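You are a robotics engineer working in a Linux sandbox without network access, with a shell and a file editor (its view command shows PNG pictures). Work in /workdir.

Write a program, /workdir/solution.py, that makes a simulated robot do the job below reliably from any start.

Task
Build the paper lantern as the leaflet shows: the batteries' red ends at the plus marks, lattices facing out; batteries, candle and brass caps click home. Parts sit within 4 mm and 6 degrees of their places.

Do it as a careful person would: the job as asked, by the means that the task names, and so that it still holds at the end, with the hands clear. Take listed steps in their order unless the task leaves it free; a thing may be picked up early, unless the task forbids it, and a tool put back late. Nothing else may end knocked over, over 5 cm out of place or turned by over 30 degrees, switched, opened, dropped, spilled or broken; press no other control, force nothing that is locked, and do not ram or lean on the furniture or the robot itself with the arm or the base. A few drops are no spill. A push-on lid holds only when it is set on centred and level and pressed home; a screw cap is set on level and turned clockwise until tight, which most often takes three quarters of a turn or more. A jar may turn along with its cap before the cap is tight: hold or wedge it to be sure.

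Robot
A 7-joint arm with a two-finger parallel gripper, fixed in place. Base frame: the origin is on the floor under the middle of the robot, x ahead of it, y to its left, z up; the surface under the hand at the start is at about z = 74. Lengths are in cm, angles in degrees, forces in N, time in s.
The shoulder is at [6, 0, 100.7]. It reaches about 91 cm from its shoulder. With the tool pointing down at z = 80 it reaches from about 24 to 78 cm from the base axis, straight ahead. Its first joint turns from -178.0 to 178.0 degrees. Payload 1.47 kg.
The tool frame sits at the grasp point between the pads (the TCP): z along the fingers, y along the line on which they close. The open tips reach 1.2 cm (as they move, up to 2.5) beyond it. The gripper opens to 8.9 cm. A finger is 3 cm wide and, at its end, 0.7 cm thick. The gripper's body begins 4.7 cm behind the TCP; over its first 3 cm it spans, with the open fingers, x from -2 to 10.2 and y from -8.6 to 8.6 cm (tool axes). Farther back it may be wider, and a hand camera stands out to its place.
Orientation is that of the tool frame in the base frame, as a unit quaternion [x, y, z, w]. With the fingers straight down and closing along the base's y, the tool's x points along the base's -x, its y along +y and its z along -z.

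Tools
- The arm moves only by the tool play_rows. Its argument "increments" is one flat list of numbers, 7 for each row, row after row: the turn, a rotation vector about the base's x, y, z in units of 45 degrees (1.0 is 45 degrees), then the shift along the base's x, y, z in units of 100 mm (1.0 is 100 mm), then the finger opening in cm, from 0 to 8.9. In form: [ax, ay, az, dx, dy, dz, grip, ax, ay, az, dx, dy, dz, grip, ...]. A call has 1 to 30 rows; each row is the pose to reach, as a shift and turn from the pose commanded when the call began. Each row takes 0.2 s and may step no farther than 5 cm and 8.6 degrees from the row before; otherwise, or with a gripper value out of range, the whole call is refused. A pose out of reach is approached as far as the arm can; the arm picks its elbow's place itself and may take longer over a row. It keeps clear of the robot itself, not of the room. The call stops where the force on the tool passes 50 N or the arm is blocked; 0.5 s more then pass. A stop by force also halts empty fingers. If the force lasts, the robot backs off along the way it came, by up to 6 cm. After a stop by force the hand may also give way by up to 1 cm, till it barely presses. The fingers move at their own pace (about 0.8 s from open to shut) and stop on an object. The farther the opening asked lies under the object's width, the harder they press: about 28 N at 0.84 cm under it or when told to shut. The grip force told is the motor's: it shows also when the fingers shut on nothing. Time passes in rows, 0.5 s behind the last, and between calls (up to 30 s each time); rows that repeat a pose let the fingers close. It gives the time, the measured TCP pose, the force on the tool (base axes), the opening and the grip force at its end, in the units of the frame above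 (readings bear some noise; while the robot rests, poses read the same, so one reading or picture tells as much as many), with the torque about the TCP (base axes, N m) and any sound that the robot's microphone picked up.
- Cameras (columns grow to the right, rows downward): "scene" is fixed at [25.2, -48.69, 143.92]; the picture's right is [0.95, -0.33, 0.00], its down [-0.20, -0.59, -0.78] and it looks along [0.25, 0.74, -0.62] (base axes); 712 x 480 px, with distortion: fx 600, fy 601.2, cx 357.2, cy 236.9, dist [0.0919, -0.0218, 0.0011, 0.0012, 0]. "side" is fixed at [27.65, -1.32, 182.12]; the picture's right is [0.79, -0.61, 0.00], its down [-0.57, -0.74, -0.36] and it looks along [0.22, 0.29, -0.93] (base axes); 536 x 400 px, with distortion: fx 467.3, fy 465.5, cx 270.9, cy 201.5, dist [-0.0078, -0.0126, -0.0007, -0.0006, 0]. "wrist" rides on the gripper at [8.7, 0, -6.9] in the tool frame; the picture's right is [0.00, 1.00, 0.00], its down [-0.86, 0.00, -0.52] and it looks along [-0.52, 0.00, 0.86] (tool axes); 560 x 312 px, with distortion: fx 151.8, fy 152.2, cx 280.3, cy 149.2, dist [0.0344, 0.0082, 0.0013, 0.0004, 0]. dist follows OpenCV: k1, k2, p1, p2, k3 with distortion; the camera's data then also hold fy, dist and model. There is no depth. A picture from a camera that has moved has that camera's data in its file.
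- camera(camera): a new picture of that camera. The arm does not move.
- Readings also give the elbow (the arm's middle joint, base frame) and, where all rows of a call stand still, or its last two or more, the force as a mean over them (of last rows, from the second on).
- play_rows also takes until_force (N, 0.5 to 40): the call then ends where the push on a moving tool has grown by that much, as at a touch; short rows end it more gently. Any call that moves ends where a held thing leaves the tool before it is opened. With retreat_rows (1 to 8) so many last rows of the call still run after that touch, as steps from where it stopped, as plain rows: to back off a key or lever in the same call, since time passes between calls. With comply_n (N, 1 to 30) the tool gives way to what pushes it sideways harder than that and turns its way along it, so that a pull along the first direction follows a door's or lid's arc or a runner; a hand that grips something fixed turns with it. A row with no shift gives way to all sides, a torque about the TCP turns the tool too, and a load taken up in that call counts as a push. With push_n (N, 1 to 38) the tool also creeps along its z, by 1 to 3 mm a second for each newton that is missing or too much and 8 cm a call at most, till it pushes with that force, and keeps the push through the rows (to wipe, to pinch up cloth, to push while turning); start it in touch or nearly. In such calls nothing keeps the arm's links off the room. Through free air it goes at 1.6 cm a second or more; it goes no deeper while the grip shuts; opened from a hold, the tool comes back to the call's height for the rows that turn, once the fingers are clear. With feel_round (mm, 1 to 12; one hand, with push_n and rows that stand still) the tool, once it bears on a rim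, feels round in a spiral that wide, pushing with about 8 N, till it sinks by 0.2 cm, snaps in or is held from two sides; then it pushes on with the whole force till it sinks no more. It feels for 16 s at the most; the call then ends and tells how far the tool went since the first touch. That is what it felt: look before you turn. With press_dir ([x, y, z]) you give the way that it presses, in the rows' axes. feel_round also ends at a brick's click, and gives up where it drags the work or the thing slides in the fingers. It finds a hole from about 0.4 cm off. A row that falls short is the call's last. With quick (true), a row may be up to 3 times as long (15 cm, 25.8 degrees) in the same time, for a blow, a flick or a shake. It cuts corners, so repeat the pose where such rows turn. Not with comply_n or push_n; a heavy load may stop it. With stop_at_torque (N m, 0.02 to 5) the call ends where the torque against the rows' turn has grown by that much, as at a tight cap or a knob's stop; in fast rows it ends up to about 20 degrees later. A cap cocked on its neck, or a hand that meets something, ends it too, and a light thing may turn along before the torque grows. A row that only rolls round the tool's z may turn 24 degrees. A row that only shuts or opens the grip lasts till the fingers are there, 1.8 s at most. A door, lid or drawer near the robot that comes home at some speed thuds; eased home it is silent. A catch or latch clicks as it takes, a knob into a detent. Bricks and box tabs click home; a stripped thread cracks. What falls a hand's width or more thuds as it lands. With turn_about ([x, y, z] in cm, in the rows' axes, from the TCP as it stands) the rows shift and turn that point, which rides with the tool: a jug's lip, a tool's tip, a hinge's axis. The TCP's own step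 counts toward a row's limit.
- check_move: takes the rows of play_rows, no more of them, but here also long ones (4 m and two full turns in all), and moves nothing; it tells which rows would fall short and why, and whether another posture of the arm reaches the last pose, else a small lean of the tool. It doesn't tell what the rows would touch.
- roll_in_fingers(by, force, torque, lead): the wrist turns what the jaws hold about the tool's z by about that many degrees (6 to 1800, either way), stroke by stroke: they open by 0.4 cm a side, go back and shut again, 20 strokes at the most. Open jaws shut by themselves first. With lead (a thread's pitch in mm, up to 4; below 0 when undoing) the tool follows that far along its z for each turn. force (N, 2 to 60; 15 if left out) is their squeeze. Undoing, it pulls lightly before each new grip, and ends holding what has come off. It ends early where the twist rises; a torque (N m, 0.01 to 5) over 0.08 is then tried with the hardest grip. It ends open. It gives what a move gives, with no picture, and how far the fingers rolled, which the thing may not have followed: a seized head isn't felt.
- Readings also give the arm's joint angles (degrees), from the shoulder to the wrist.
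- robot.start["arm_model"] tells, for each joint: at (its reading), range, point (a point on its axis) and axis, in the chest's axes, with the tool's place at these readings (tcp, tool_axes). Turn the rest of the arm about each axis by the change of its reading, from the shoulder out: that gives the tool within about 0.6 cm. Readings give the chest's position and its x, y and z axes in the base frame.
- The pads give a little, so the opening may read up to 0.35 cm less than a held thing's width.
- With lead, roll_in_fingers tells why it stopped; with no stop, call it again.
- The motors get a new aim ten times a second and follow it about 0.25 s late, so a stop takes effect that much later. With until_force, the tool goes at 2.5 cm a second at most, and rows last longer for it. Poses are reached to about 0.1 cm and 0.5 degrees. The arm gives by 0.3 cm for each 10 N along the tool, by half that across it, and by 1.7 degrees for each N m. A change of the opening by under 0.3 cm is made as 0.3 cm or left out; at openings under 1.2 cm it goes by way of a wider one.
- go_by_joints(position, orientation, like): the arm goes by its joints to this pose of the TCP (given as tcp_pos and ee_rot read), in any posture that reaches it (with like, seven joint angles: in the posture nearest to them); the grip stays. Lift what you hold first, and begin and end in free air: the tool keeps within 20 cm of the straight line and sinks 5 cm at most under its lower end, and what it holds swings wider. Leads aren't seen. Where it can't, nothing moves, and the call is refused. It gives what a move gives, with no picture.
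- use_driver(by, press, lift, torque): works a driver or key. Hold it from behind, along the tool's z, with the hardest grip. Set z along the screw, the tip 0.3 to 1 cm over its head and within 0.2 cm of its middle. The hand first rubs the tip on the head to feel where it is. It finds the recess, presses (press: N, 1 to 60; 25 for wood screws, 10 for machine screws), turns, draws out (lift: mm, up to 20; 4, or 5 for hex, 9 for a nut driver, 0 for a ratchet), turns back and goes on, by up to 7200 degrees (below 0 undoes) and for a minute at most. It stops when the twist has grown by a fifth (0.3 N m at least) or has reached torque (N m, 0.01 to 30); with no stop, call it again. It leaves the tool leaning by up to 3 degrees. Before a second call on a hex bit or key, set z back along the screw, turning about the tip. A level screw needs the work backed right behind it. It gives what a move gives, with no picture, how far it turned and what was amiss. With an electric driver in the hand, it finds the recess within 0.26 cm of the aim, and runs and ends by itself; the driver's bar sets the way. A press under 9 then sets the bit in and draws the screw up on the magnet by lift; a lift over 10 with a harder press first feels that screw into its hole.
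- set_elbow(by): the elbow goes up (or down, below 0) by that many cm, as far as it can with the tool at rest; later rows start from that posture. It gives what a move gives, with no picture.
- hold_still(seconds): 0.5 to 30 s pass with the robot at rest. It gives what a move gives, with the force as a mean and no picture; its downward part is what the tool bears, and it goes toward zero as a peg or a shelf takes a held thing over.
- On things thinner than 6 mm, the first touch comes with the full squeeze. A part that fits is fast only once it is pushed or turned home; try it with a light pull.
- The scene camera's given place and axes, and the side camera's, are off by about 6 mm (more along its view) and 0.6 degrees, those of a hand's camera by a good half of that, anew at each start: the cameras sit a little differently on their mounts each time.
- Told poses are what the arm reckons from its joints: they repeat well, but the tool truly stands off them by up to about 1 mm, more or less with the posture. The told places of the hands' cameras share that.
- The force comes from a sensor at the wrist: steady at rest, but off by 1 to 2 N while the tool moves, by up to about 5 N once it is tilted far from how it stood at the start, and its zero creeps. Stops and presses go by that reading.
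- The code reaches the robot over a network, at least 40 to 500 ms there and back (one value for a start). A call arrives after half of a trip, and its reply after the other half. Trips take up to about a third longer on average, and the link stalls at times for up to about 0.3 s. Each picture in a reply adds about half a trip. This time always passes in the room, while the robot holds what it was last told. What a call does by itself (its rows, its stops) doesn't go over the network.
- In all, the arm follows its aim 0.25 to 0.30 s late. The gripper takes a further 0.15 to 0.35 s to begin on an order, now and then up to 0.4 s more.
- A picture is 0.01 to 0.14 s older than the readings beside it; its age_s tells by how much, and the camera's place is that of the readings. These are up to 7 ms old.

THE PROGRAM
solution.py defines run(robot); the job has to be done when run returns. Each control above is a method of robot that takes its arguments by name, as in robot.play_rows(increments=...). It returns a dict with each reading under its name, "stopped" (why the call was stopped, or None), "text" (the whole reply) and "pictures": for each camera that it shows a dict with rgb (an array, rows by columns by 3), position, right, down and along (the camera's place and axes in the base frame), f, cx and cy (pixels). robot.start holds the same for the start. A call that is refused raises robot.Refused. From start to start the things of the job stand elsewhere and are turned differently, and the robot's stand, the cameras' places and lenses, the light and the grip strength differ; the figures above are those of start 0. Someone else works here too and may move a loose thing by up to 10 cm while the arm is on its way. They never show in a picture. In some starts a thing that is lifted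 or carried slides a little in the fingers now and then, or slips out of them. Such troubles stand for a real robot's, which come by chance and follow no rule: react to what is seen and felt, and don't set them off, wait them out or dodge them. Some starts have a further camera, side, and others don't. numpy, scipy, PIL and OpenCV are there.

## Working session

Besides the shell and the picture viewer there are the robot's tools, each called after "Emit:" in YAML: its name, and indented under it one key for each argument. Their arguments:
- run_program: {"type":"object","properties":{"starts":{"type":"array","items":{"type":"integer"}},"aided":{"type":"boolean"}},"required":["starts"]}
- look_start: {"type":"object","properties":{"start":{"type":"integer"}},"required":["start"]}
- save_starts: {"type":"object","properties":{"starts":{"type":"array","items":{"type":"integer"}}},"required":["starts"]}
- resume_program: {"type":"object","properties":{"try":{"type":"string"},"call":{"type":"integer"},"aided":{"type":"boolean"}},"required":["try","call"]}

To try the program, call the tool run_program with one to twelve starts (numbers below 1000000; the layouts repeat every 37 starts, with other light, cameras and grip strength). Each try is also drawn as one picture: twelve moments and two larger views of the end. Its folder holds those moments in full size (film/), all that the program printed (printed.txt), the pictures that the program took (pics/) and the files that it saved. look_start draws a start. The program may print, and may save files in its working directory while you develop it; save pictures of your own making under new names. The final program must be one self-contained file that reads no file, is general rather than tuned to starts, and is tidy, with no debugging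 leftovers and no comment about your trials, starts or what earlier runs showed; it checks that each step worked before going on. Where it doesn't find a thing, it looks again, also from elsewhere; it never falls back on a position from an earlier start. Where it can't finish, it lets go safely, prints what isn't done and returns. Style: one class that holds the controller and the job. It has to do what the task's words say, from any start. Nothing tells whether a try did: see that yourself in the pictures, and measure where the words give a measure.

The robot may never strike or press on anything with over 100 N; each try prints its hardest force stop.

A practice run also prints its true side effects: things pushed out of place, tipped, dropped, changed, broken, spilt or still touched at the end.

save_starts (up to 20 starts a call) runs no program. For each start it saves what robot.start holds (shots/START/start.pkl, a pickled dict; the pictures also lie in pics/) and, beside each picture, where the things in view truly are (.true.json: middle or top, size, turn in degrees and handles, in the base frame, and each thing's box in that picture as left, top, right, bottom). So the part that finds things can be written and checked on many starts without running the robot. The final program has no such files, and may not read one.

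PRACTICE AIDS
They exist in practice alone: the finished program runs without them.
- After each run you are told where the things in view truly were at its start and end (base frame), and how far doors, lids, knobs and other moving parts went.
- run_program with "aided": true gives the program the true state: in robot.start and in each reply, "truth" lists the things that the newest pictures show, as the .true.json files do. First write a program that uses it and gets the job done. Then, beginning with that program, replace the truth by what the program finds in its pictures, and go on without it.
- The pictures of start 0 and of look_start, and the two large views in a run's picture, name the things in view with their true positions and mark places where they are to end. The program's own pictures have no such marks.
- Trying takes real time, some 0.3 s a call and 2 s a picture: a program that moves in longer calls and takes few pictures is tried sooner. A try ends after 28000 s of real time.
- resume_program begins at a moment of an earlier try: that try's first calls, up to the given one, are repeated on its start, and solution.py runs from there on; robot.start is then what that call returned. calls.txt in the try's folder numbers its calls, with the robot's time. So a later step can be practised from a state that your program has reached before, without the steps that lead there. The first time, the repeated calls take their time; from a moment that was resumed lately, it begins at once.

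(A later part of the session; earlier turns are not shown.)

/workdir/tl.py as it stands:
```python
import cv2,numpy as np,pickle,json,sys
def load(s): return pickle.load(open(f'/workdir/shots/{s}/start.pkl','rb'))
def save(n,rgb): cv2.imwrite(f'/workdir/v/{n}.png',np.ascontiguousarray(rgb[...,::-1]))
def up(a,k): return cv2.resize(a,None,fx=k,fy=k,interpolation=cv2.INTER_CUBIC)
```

```bash
cd /workdir; python3 -c "
from tl import *
import os
for s in range(40):
    d=load(s)
    print(s,list(d['pictures']),d['tcp_pos'],d['ee_rot'],[ (c,p['rgb'].shape[:2],round(p['f']),np.round(p['position']).tolist()) for c,p in d['pictures'].items()])
"; ls shots/36/pics; ls pics | head
```

```text
0 ['scene', 'wrist', 'side'] [15.51, 45.12, 107.28] [0.0, 1.0, 0.0, 0.0] [('scene', (480, 712), 600, [25.0, -49.0, 144.0]), ('wrist', (312, 560), 152, [7.0, 45.0, 114.0]), ('side', (400, 536), 467, [28.0, -1.0, 182.0])]
1 ['scene', 'wrist', 'side'] [32.81, 14.76, 109.42] [0.0, 1.0, 0.0, 0.0] [('scene', (480, 712), 476, [81.0, -41.0, 142.0]), ('wrist', (312, 560), 152, [24.0, 15.0, 116.0]), ('side', (400, 536), 429, [30.0, 17.0, 187.0])]
2 ['scene', 'wrist', 'side'] [37.52, 11.26, 107.5] [0.001, 1.0, 0.0, 0.0] [('scene', (480, 712), 527, [45.0, -101.0, 139.0]), ('wrist', (312, 560), 152, [29.0, 11.0, 114.0]), ('side', (400, 536), 390, [23.0, -35.0, 186.0])]
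3 ['scene', 'wrist', 'side'] [39.11, -2.29, 107.83] [-0.003, 1.0, -0.001, 0.0] [('scene', (480, 712), 408, [-27.0, 63.0, 140.0]), ('wrist', (312, 560), 152, [30.0, -2.0, 115.0]), ('side', (400, 536), 435, [36.0, 18.0, 186.0])]
4 ['scene', 'wrist', 'side'] [36.99, 12.8, 108.66] [0.001, 1.0, 0.0, -0.001] [('scene', (480, 712), 521, [-12.0, -62.0, 146.0]), ('wrist', (312, 560), 152, [28.0, 13.0, 116.0]), ('side', (400, 536), 452, [23.0, 28.0, 215.0])]
5 ['scene', 'wrist', 'side'] [45.72, -19.99, 104.81] [0.0, 1.0, 0.0, 0.0] [('scene', (480, 712), 636, [-14.0, -115.0, 155.0]), ('wrist', (312, 560), 152, [37.0, -20.0, 112.0]), ('side', (400, 536), 481, [24.0, -23.0, 186.0])]
6 ['scene', 'wrist', 'side'] [44.15, -13.98, 98.93] [0.0, 1.0, 0.0, 0.0] [('scene', (480, 712), 503, [13.0, -64.0, 161.0]), ('wrist', (312, 560), 152, [36.0, -14.0, 106.0]), ('side', (400, 536), 349, [47.0, 0.0, 187.0])]
7 ['scene', 'wrist', 'side'] [4.17, 45.78, 102.18] [0.0, 1.0, 0.0, 0.0] [('scene', (480, 712), 570, [36.0, -39.0, 147.0]), ('wrist', (312, 560), 152, [-4.0, 46.0, 109.0]), ('side', (400, 536), 441, [23.0, 31.0, 187.0])]
8 ['scene', 'wrist', 'side'] [38.01, -9.29, 107.96] [0.0, 1.0, 0.0, 0.0] [('scene', (480, 712), 426, [4.0, -67.0, 166.0]), ('wrist', (312, 560), 152, [29.0, -9.0, 115.0]), ('side', (400, 536), 438, [68.0, -26.0, 184.0])]
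9 ['scene', 'wrist', 'side'] [19.25, 36.94, 106.98] [0.0, 1.0, 0.0, 0.0] [('scene', (480, 712), 469, [-42.0, 46.0, 150.0]), ('wrist', (312, 560), 152, [11.0, 37.0, 114.0]), ('side', (400, 536), 317, [52.0, -11.0, 190.0])]
10 ['scene', 'wrist', 'side'] [43.31, -3.45, 106.24] [0.001, 1.0, 0.002, -0.001] [('scene', (480, 712), 454, [13.0, 66.0, 150.0]), ('wrist', (312, 560), 152, [35.0, -4.0, 113.0]), ('side', (400, 536), 444, [57.0, -5.0, 188.0])]
11 ['scene', 'wrist', 'side'] [37.87, 7.73, 108.87] [0.0, 1.0, 0.0, 0.0] [('scene', (480, 712), 455, [-14.0, 45.0, 160.0]), ('wrist', (312, 560), 152, [29.0, 8.0, 116.0]), ('side', (400, 536), 410, [64.0, -10.0, 191.0])]
12 ['scene', 'wrist', 'side'] [31.91, 33.86, 107.24] [-0.002, 1.0, -0.001, 0.0] [('scene', (480, 712), 460, [-43.0, 61.0, 153.0]), ('wrist', (312, 560), 152, [23.0, 34.0, 114.0]), ('side', (400, 536), 353, [30.0, 17.0, 192.0])]
13 ['scene', 'wrist', 'side'] [15.2, 41.38, 108.86] [-0.001, 1.0, 0.001, 0.0] [('scene', (480, 712), 492, [46.0, -32.0, 158.0]), ('wrist', (312, 560), 152, [6.0, 41.0, 116.0]), ('side', (400, 536), 314, [13.0, 39.0, 186.0])]
14 ['scene', 'wrist', 'side'] [43.25, 31.38, 103.64] [0.0, 1.0, 0.0, 0.0] [('scene', (480, 712), 462, [21.0, -54.0, 165.0]), ('wrist', (312, 560), 152, [35.0, 31.0, 111.0]), ('side', (400, 536), 534, [-2.0, 8.0, 213.0])]
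15 ['scene', 'wrist', 'side'] [45.63, -4.33, 102.05] [0.0, 1.0, 0.0, 0.0] [('scene', (480, 712), 506, [82.0, -29.0, 156.0]), ('wrist', (312, 560), 152, [37.0, -4.0, 109.0]), ('side', (400, 536), 468, [19.0, 8.0, 186.0])]
16 ['scene', 'wrist', 'side'] [40.26, 35.11, 103.62] [0.0, 1.0, 0.0, 0.0] [('scene', (480, 712), 604, [-66.0, 54.0, 167.0]), ('wrist', (312, 560), 152, [32.0, 35.0, 111.0]), ('side', (400, 536), 472, [25.0, 15.0, 184.0])]
17 ['scene', 'wrist', 'side'] [45.22, -9.93, 100.41] [0.0, 1.0, 0.0, 0.0] [('scene', (480, 712), 461, [22.0, 67.0, 147.0]), ('wrist', (312, 560), 152, [37.0, -10.0, 107.0]), ('side', (400, 536), 482, [24.0, -0.0, 187.0])]
18 ['scene', 'wrist', 'side'] [43.58, -15.64, 102.78] [0.0, 1.0, 0.0, 0.0] [('scene', (480, 712), 485, [15.0, 61.0, 152.0]), ('wrist', (312, 560), 152, [35.0, -16.0, 110.0]), ('side', (400, 536), 474, [60.0, -32.0, 183.0])]
19 ['scene', 'wrist', 'side'] [38.47, 15.66, 100.17] [0.0, 1.0, 0.0, 0.0] [('scene', (480, 712), 402, [-39.0, 71.0, 144.0]), ('wrist', (312, 560), 152, [30.0, 16.0, 107.0]), ('side', (400, 536), 456, [30.0, 14.0, 192.0])]
20 ['scene', 'wrist', 'side'] [39.98, -15.46, 103.56] [0.0, 1.0, 0.0, 0.0] [('scene', (480, 712), 583, [18.0, 102.0, 165.0]), ('wrist', (312, 560), 152, [31.0, -15.0, 111.0]), ('side', (400, 536), 467, [26.0, -12.0, 189.0])]
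21 ['scene', 'wrist', 'side'] [18.51, 31.41, 104.62] [-0.001, 1.0, -0.001, 0.0] [('scene', (480, 712), 636, [73.0, -44.0, 193.0]), ('wrist', (312, 560), 152, [10.0, 31.0, 112.0]), ('side', (400, 536), 534, [3.0, 10.0, 217.0])]
22 ['scene', 'wrist', 'side'] [44.64, -26.85, 108.95] [0.0, 1.0, 0.0, 0.0] [('scene', (480, 712), 366, [43.0, 59.0, 172.0]), ('wrist', (312, 560), 152, [36.0, -27.0, 116.0]), ('side', (400, 536), 463, [29.0, 1.0, 186.0])]
23 ['scene', 'wrist', 'side'] [40.39, 34.94, 106.94] [0.001, 1.0, 0.0, 0.0] [('scene', (480, 712), 502, [-31.0, 60.0, 143.0]), ('wrist', (312, 560), 152, [32.0, 35.0, 114.0]), ('side', (400, 536), 534, [-2.0, 14.0, 215.0])]
24 ['scene', 'wrist', 'side'] [35.71, 13.59, 109.73] [0.0, 1.0, 0.0, 0.0] [('scene', (480, 712), 435, [-33.0, 72.0, 152.0]), ('wrist', (312, 560), 152, [27.0, 14.0, 117.0]), ('side', (400, 536), 482, [6.0, 30.0, 185.0])]
25 ['scene', 'wrist', 'side'] [36.53, 38.95, 109.17] [0.0, 1.0, 0.0, 0.0] [('scene', (480, 712), 609, [44.0, -52.0, 141.0]), ('wrist', (312, 560), 152, [28.0, 39.0, 116.0]), ('side', (400, 536), 471, [68.0, 36.0, 187.0])]
26 ['scene', 'wrist', 'side'] [20.95, -34.21, 101.88] [0.0, 1.0, 0.0, 0.0] [('scene', (480, 712), 397, [31.0, 49.0, 158.0]), ('wrist', (312, 560), 152, [12.0, -34.0, 109.0]), ('side', (400, 536), 431, [25.0, -25.0, 178.0])]
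27 ['scene', 'wrist', 'side'] [42.41, -32.46, 105.84] [0.0, 1.0, -0.001, 0.001] [('scene', (480, 712), 578, [11.0, 96.0, 171.0]), ('wrist', (312, 560), 152, [34.0, -32.0, 113.0]), ('side', (400, 536), 412, [28.0, 17.0, 183.0])]
28 ['scene', 'wrist', 'side'] [38.8, 14.39, 100.64] [-0.001, 1.0, 0.0, 0.0] [('scene', (480, 712), 428, [-16.0, 58.0, 156.0]), ('wrist', (312, 560), 152, [30.0, 14.0, 108.0]), ('side', (400, 536), 418, [24.0, 12.0, 183.0])]
29 ['scene', 'wrist', 'side'] [38.9, 16.36, 102.64] [0.0, 1.0, 0.0, 0.0] [('scene', (480, 712), 636, [12.0, -115.0, 221.0]), ('wrist', (312, 560), 152, [30.0, 16.0, 110.0]), ('side', (400, 536), 511, [6.0, -15.0, 224.0])]
30 ['scene', 'wrist', 'side'] [37.02, 14.55, 105.72] [0.0, 1.0, -0.001, 0.0] [('scene', (480, 712), 552, [-45.0, 55.0, 194.0]), ('wrist', (312, 560), 152, [28.0, 15.0, 113.0]), ('side', (400, 536), 369, [48.0, 8.0, 190.0])]
31 ['scene', 'wrist', 'side'] [41.38, 13.58, 106.02] [0.0, 1.0, 0.0, 0.0] [('scene', (480, 712), 480, [10.0, -75.0, 147.0]), ('wrist', (312, 560), 152, [33.0, 14.0, 113.0]), ('side', (400, 536), 534, [58.0, 5.0, 226.0])]
32 ['scene', 'wrist', 'side'] [45.73, 1.78, 102.89] [0.001, 1.0, -0.001, 0.001] [('scene', (480, 712), 406, [47.0, 87.0, 148.0]), ('wrist', (312, 560), 152, [37.0, 2.0, 110.0]), ('side', (400, 536), 481, [60.0, -11.0, 190.0])]
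33 ['scene', 'wrist', 'side'] [46.88, 25.51, 109.0] [0.0, 1.0, 0.0, -0.001] [('scene', (480, 712), 494, [-38.0, 47.0, 145.0]), ('wrist', (312, 560), 152, [38.0, 26.0, 116.0]), ('side', (400, 536), 396, [61.0, 28.0, 190.0])]
34 ['scene', 'wrist', 'side'] [40.23, 2.44, 105.05] [0.001, 1.0, 0.0, 0.0] [('scene', (480, 712), 394, [-24.0, 67.0, 149.0]), ('wrist', (312, 560), 152, [32.0, 2.0, 112.0]), ('side', (400, 536), 441, [27.0, 17.0, 186.0])]
35 ['scene', 'wrist', 'side'] [44.63, 21.0, 103.56] [0.0, 1.0, 0.001, 0.001] [('scene', (480, 712), 458, [7.0, 73.0, 141.0]), ('wrist', (312, 560), 152, [36.0, 21.0, 110.0]), ('side', (400, 536), 534, [67.0, -14.0, 220.0])]
36 ['scene', 'wrist', 'side'] [43.73, 17.72, 105.23] [0.0, 1.0, 0.001, 0.001] [('scene', (480, 712), 402, [-33.0, 59.0, 148.0]), ('wrist', (312, 560), 152, [35.0, 18.0, 112.0]), ('side', (400, 536), 534, [20.0, -16.0, 216.0])]
37 ['scene', 'wrist', 'side'] [45.81, -6.6, 100.57] [-0.002, 1.0, 0.001, 0.0] [('scene', (480, 712), 388, [-12.0, 59.0, 166.0]), ('wrist', (312, 560), 152, [37.0, -7.0, 108.0]), ('side', (400, 536), 442, [60.0, 44.0, 187.0])]
38 ['scene', 'wrist', 'side'] [16.21, 33.83, 103.05] [-0.001, 1.0, -0.002, 0.001] [('scene', (480, 712), 636, [72.0, -64.0, 177.0]), ('wrist', (312, 560), 152, [8.0, 34.0, 110.0]), ('side', (400, 536), 534, [2.0, 9.0, 216.0])]
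39 ['scene', 'wrist', 'side'] [45.23, -9.96, 101.64] [0.0, 1.0, 0.0, 0.0] [('scene', (480, 712), 636, [13.0, -103.0, 188.0]), ('wrist', (312, 560), 152, [37.0, -10.0, 109.0]), ('side', (400, 536), 507, [9.0, -42.0, 219.0])]
000_scene.json
000_scene.png
000_side.json
000_side.png
000_wrist.json
000_wrist.png
```

View /workdir/runs/003_start4/pics/000_scene.png

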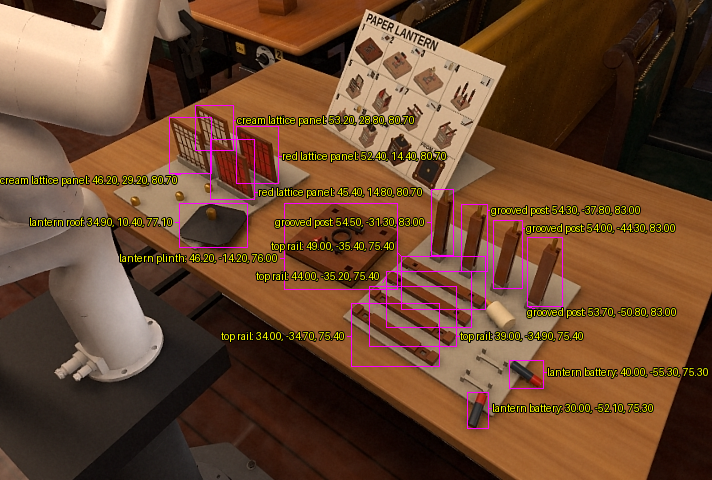

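```bash
cd /workdir; cat >> tl.py <<'E'
def truth(s):
    import glob
    out={}
    for f in glob.glob(f'/workdir/shots/{s}/pics/*.true.json'):
        for t in json.load(open(f))['things']:
            out[(t['name'],tuple(t['centre']))]=t
    return list(out.values())
def project(p,P):
    P=np.asarray(P,float)-p['position']
    x=P@p['right'];y=P@p['down'];z=P@p['along']
    x=x/z;y=y/z;k1,k2,p1,p2,k3=p['dist'];r2=x*x+y*y
    g=1+k1*r2+k2*r2*r2+k3*r2**3
    xd=x*g+2*p1*x*y+p2*(r2+2*x*x);yd=y*g+p1*(r2+2*y*y)+2*p2*x*y
    return np.stack([xd*p['f']+p['cx'],yd*p['fy']+p['cy']],-1)
def ortho(p,c,yaw,w,h,z,k):
    u,v=np.meshgrid((np.arange(int(w*k))-w*k/2)/k,(np.arange(int(h*k))-h*k/2)/k)
    a=np.radians(yaw);ex=np.array([np.cos(a),np.sin(a)]);ey=np.array([-ex[1],ex[0]])
    xy=np.array(c[:2])+u[...,None]*ex-v[...,None]*ey
    m=project(p,np.dstack([xy,np.full(u.shape,z)])).astype(np.float32)
    return cv2.remap(p['rgb'],m[...,0],m[...,1],cv2.INTER_CUBIC)
E
python3 -c "
from tl import *
ims=[]
for s in range(40):
    d=load(s);T=truth(s)
    if not T: 
        ims.append(np.zeros_like(ims[0]));continue
    pl=[t for t in T if 'plinth' in t['name']][0]
    po=[t for t in T if 'post' in t['name']]
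    pa=[t for t in T if 'panel' in t['name']]
    a=np.mean([t['centre'] for t in po],0)-np.mean([t['centre'] for t in pa],0)
    yaw=np.degrees(np.arctan2(a[1],a[0]))
    im=ortho(d['pictures']['side'],np.array(pl['centre']),yaw,110,56,pl['foot_top_z'][0]+.8,8)
    cv2.putText(im,str(s),(5,25),0,1,(255,255,255),2)
    ims.append(im)
    print(s,'plinth',pl['centre'],pl['yaw'],'posts',[(t['yaw'],t['tilt']) for t in po],'pan',[(t['name'][0],t['yaw'],t['tilt']) for t in pa],'maxr',round(max(np.hypot(t['centre'][0]-6,t['centre'][1]) for t in T)),round(min(np.hypot(t['centre'][0]-6,t['centre'][1]) for t in T)),len(T))
for j in range(5):
    save(f'o{j}',np.vstack([np.hstack(ims[j*8+i:j*8+i+2]) for i in (0,2,4,6)]))
"
```

```text
0 plinth [39.7, 28.8, 76.0] 32.0 posts [(-49.0, 0), (-49.0, 0), (-49.0, 0), (-49.0, 0)] pan [('c', -45.0, 0), ('r', -45.0, 0), ('c', -45.0, 0), ('r', -45.0, 0)] maxr 71 38 16
1 plinth [38.3, 30.5, 76.0] 33.0 posts [(-42.0, 0), (-42.0, 0), (-42.0, 0), (-42.0, 0)] pan [('c', -45.0, 0), ('r', -45.0, 0), ('c', -45.0, 0), ('r', -45.0, 0)] maxr 70 44 16
2 plinth [36.8, -15.9, 76.0] 148.0 posts [(-90.0, 0), (-90.0, 0), (-90.0, 0), (-90.0, 0)] pan [('c', -89.0, 0), ('r', -89.0, 0), ('c', -89.0, 0), ('r', -89.0, 0)] maxr 66 28 16
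3 plinth [53.0, 27.7, 76.0] 44.0 posts [(-51.0, 0), (-51.0, 0), (-51.0, 0), (-51.0, 0)] pan [('c', -49.0, 0), ('r', -49.0, 0), ('c', -49.0, 0), ('r', -49.0, 0)] maxr 79 39 16
4 plinth [46.2, -14.2, 76.0] 92.0 posts [(-93.0, 0), (-93.0, 0), (-93.0, 0), (-93.0, 0)] pan [('c', -93.0, 0), ('r', -93.0, 0), ('c', -93.0, 0), ('r', -93.0, 0)] maxr 70 31 16
5 plinth [43.8, -13.7, 76.0] 93.0 posts [(-91.0, 0), (-91.0, 0), (-91.0, 0), (-91.0, 0)] pan [('c', -92.0, 0), ('r', -92.0, 0), ('c', -92.0, 0), ('r', -92.0, 0)] maxr 68 29 16
6 plinth [38.1, -2.4, 76.0] -33.0 posts [(-95.0, 0), (-95.0, 0), (-95.0, 0), (-95.0, 0)] pan [('c', -92.0, 0), ('r', -92.0, 0), ('c', -92.0, 0), ('r', -92.0, 0)] maxr 62 27 16
7 plinth [42.8, 41.5, 76.0] -43.0 posts [(-53.0, 0), (-53.0, 0), (-53.0, 0), (-53.0, 0)] pan [('c', -38.0, 0), ('r', -38.0, 0), ('c', -38.0, 0), ('r', -38.0, 0)] maxr 74 40 16
8 plinth [40.7, -11.5, 76.0] 102.0 posts [(-87.0, 0), (-87.0, 0), (-87.0, 0), (-87.0, 0)] pan [('c', -87.0, 0), ('r', -87.0, 0), ('c', -87.0, 0), ('r', -87.0, 0)] maxr 64 28 16
9 plinth [35.4, 23.3, 76.0] 129.0 posts [(-44.0, 0), (-44.0, 0), (-44.0, 0), (-44.0, 0)] pan [('c', -43.0, 0), ('r', -43.0, 0), ('c', -43.0, 0), ('r', -43.0, 0)] maxr 74 38 16
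10 plinth [47.4, -0.9, 76.0] 179.0 posts [(-88.0, 0), (-88.0, 0), (-88.0, 0), (-88.0, 0)] pan [('c', -80.0, 0), ('r', -80.0, 0), ('c', -80.0, 0), ('r', -80.0, 0)] maxr 61 35 16
11 plinth [50.1, 4.2, 76.0] 44.0 posts [(-90.0, 0), (-90.0, 0), (-90.0, 0), (-90.0, 0)] pan [('c', -89.0, 0), ('r', -89.0, 0), ('c', -89.0, 0), ('r', -89.0, 0)] maxr 63 27 16
12 plinth [41.6, 38.1, 76.0] -157.0 posts [(-45.0, 0), (-45.0, 0), (-45.0, 0), (-45.0, 0)] pan [('c', -37.0, 0), ('r', -37.0, 0), ('c', -37.0, 0), ('r', -37.0, 0)] maxr 76 43 16
13 plinth [43.2, 41.2, 76.0] -58.0 posts [(-50.0, 0), (-50.0, 0), (-50.0, 0), (-50.0, 0)] pan [('c', -48.0, 0), ('r', -48.0, 0), ('c', -48.0, 0), ('r', -48.0, 0)] maxr 74 45 16
14 plinth [47.8, 4.6, 76.0] -111.0 posts [(-83.0, 0), (-83.0, 0), (-83.0, 0), (-83.0, 0)] pan [('c', -90.0, 0), ('r', -90.0, 0), ('c', -90.0, 0), ('r', -90.0, 0)] maxr 64 32 16
15 plinth [38.8, 37.3, 76.0] -94.0 posts [(-49.0, 0), (-49.0, 0), (-49.0, 0), (-49.0, 0)] pan [('c', -40.0, 0), ('r', -40.0, 0), ('c', -40.0, 0), ('r', -40.0, 0)] maxr 71 40 16
16 plinth [39.7, 33.6, 76.0] 137.0 posts [(-43.0, 0), (-43.0, 0), (-43.0, 0), (-43.0, 0)] pan [('c', -45.0, 0), ('r', -45.0, 0), ('c', -45.0, 0), ('r', -45.0, 0)] maxr 66 38 16
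17 plinth [46.7, -10.9, 76.0] -63.0 posts [(-90.0, 0), (-90.0, 0), (-90.0, 0), (-90.0, 0)] pan [('c', -95.0, 0), ('r', -95.0, 0), ('c', -95.0, 0), ('r', -95.0, 0)] maxr 68 28 16
18 plinth [42.3, -2.5, 76.0] 56.0 posts [(-98.0, 0), (-98.0, 0), (-98.0, 0), (-98.0, 0)] pan [('c', -93.0, 0), ('r', -93.0, 0), ('c', -93.0, 0), ('r', -93.0, 0)] maxr 62 29 16
19 plinth [36.9, 36.2, 76.0] -138.0 posts [(-40.0, 0), (-40.0, 0), (-40.0, 0), (-40.0, 0)] pan [('c', -45.0, 0), ('r', -45.0, 0), ('c', -45.0, 0), ('r', -45.0, 0)] maxr 73 40 16
20 plinth [46.5, -4.5, 76.0] -166.0 posts [(-87.0, 0), (-87.0, 0), (-87.0, 0), (-87.0, 0)] pan [('c', -95.0, 0), ('r', -95.0, 0), ('c', -95.0, 0), ('r', -95.0, 0)] maxr 68 31 16
21 plinth [42.0, 36.9, 76.0] -37.0 posts [(-45.0, 0), (-45.0, 0), (-45.0, 0), (-45.0, 0)] pan [('c', -47.0, 0), ('r', -47.0, 0), ('c', -47.0, 0), ('r', -47.0, 0)] maxr 73 45 16
22 plinth [55.2, 9.1, 76.0] 167.0 posts [(-103.0, 0), (-103.0, 0), (-103.0, 0), (-103.0, 0)] pan [('c', -90.0, 0), ('r', -90.0, 0), ('c', -90.0, 0), ('r', -90.0, 0)] maxr 72 41 16
23 plinth [46.5, 27.8, 76.0] 138.0 posts [(-48.0, 0), (-48.0, 0), (-48.0, 0), (-48.0, 0)] pan [('c', -43.0, 0), ('r', -43.0, 0), ('c', -43.0, 0), ('r', -43.0, 0)] maxr 69 38 16
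24 plinth [34.7, 41.5, 76.0] -143.0 posts [(-42.0, 0), (-42.0, 0), (-42.0, 0), (-42.0, 0)] pan [('c', -46.0, 0), ('r', -46.0, 0), ('c', -46.0, 0), ('r', -46.0, 0)] maxr 73 35 16
25 plinth [45.1, 30.8, 76.0] 166.0 posts [(-51.0, 0), (-51.0, 0), (-51.0, 0), (-51.0, 0)] pan [('c', -46.0, 0), ('r', -46.0, 0), ('c', -46.0, 0), ('r', -46.0, 0)] maxr 75 47 16
26 plinth [60.3, -9.0, 76.0] -13.0 posts [(-93.0, 0), (-93.0, 0), (-93.0, 0), (-93.0, 0)] pan [('c', -81.0, 0), ('r', -81.0, 0), ('c', -81.0, 0), ('r', -81.0, 0)] maxr 77 48 16
27 plinth [45.4, 0.6, 76.0] -88.0 posts [(-90.0, 0), (-90.0, 0), (-90.0, 0), (-90.0, 0)] pan [('c', -85.0, 0), ('r', -85.0, 0), ('c', -85.0, 0), ('r', -85.0, 0)] maxr 57 32 16
28 plinth [48.7, 28.4, 76.0] 138.0 posts [(-54.0, 0), (-54.0, 0), (-54.0, 0), (-54.0, 0)] pan [('c', -42.0, 0), ('r', -42.0, 0), ('c', -42.0, 0), ('r', -42.0, 0)] maxr 72 42 16
29 plinth [49.3, 0.5, 76.0] -89.0 posts [(-89.0, 0), (-89.0, 0), (-89.0, 0), (-89.0, 0)] pan [('c', -99.0, 0), ('r', -99.0, 0), ('c', -99.0, 0), ('r', -99.0, 0)] maxr 63 31 16
30 plinth [43.4, 46.8, 76.0] 166.0 posts [(-45.0, 0), (-45.0, 0), (-45.0, 0), (-45.0, 0)] pan [('c', -44.0, 0), ('r', -44.0, 0), ('c', -44.0, 0), ('r', -44.0, 0)] maxr 77 43 16
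31 plinth [35.9, -0.5, 76.0] 68.0 posts [(-90.0, 0), (-90.0, 0), (-90.0, 0), (-90.0, 0)] pan [('c', -91.0, 0), ('r', -91.0, 0), ('c', -91.0, 0), ('r', -91.0, 0)] maxr 56 30 16
32 plinth [48.2, 3.3, 76.0] 95.0 posts [(-89.0, 0), (-89.0, 0), (-89.0, 0), (-89.0, 0)] pan [('c', -90.0, 0), ('r', -90.0, 0), ('c', -90.0, 0), ('r', -90.0, 0)] maxr 64 34 16
33 plinth [39.5, 44.0, 76.0] -69.0 posts [(-38.0, 0), (-38.0, 0), (-38.0, 0), (-38.0, 0)] pan [('c', -45.0, 0), ('r', -45.0, 0), ('c', -45.0, 0), ('r', -45.0, 0)] maxr 80 47 16
34 plinth [44.3, 27.6, 76.0] 175.0 posts [(-47.0, 0), (-47.0, 0), (-47.0, 0), (-47.0, 0)] pan [('c', -48.0, 0), ('r', -48.0, 0), ('c', -48.0, 0), ('r', -48.0, 0)] maxr 72 47 16
35 plinth [41.0, -5.1, 76.0] 9.0 posts [(-83.0, 0), (-83.0, 0), (-83.0, 0), (-83.0, 0)] pan [('c', -90.0, 0), ('r', -90.0, 0), ('c', -90.0, 0), ('r', -90.0, 0)] maxr 63 35 16
37 plinth [39.7, 28.8, 76.0] 32.0 posts [(-49.0, 0), (-49.0, 0), (-49.0, 0), (-49.0, 0)] pan [('c', -45.0, 0), ('r', -45.0, 0), ('c', -45.0, 0), ('r', -45.0, 0)] maxr 71 38 16
38 plinth [38.3, 30.5, 76.0] 33.0 posts [(-42.0, 0), (-42.0, 0), (-42.0, 0), (-42.0, 0)] pan [('c', -45.0, 0), ('r', -45.0, 0), ('c', -45.0, 0), ('r', -45.0, 0)] maxr 70 44 16
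39 plinth [36.8, -15.9, 76.0] 148.0 posts [(-90.0, 0), (-90.0, 0), (-90.0, 0), (-90.0, 0)] pan [('c', -89.0, 0), ('r', -89.0, 0), ('c', -89.0, 0), ('r', -89.0, 0)] maxr 66 28 16
```

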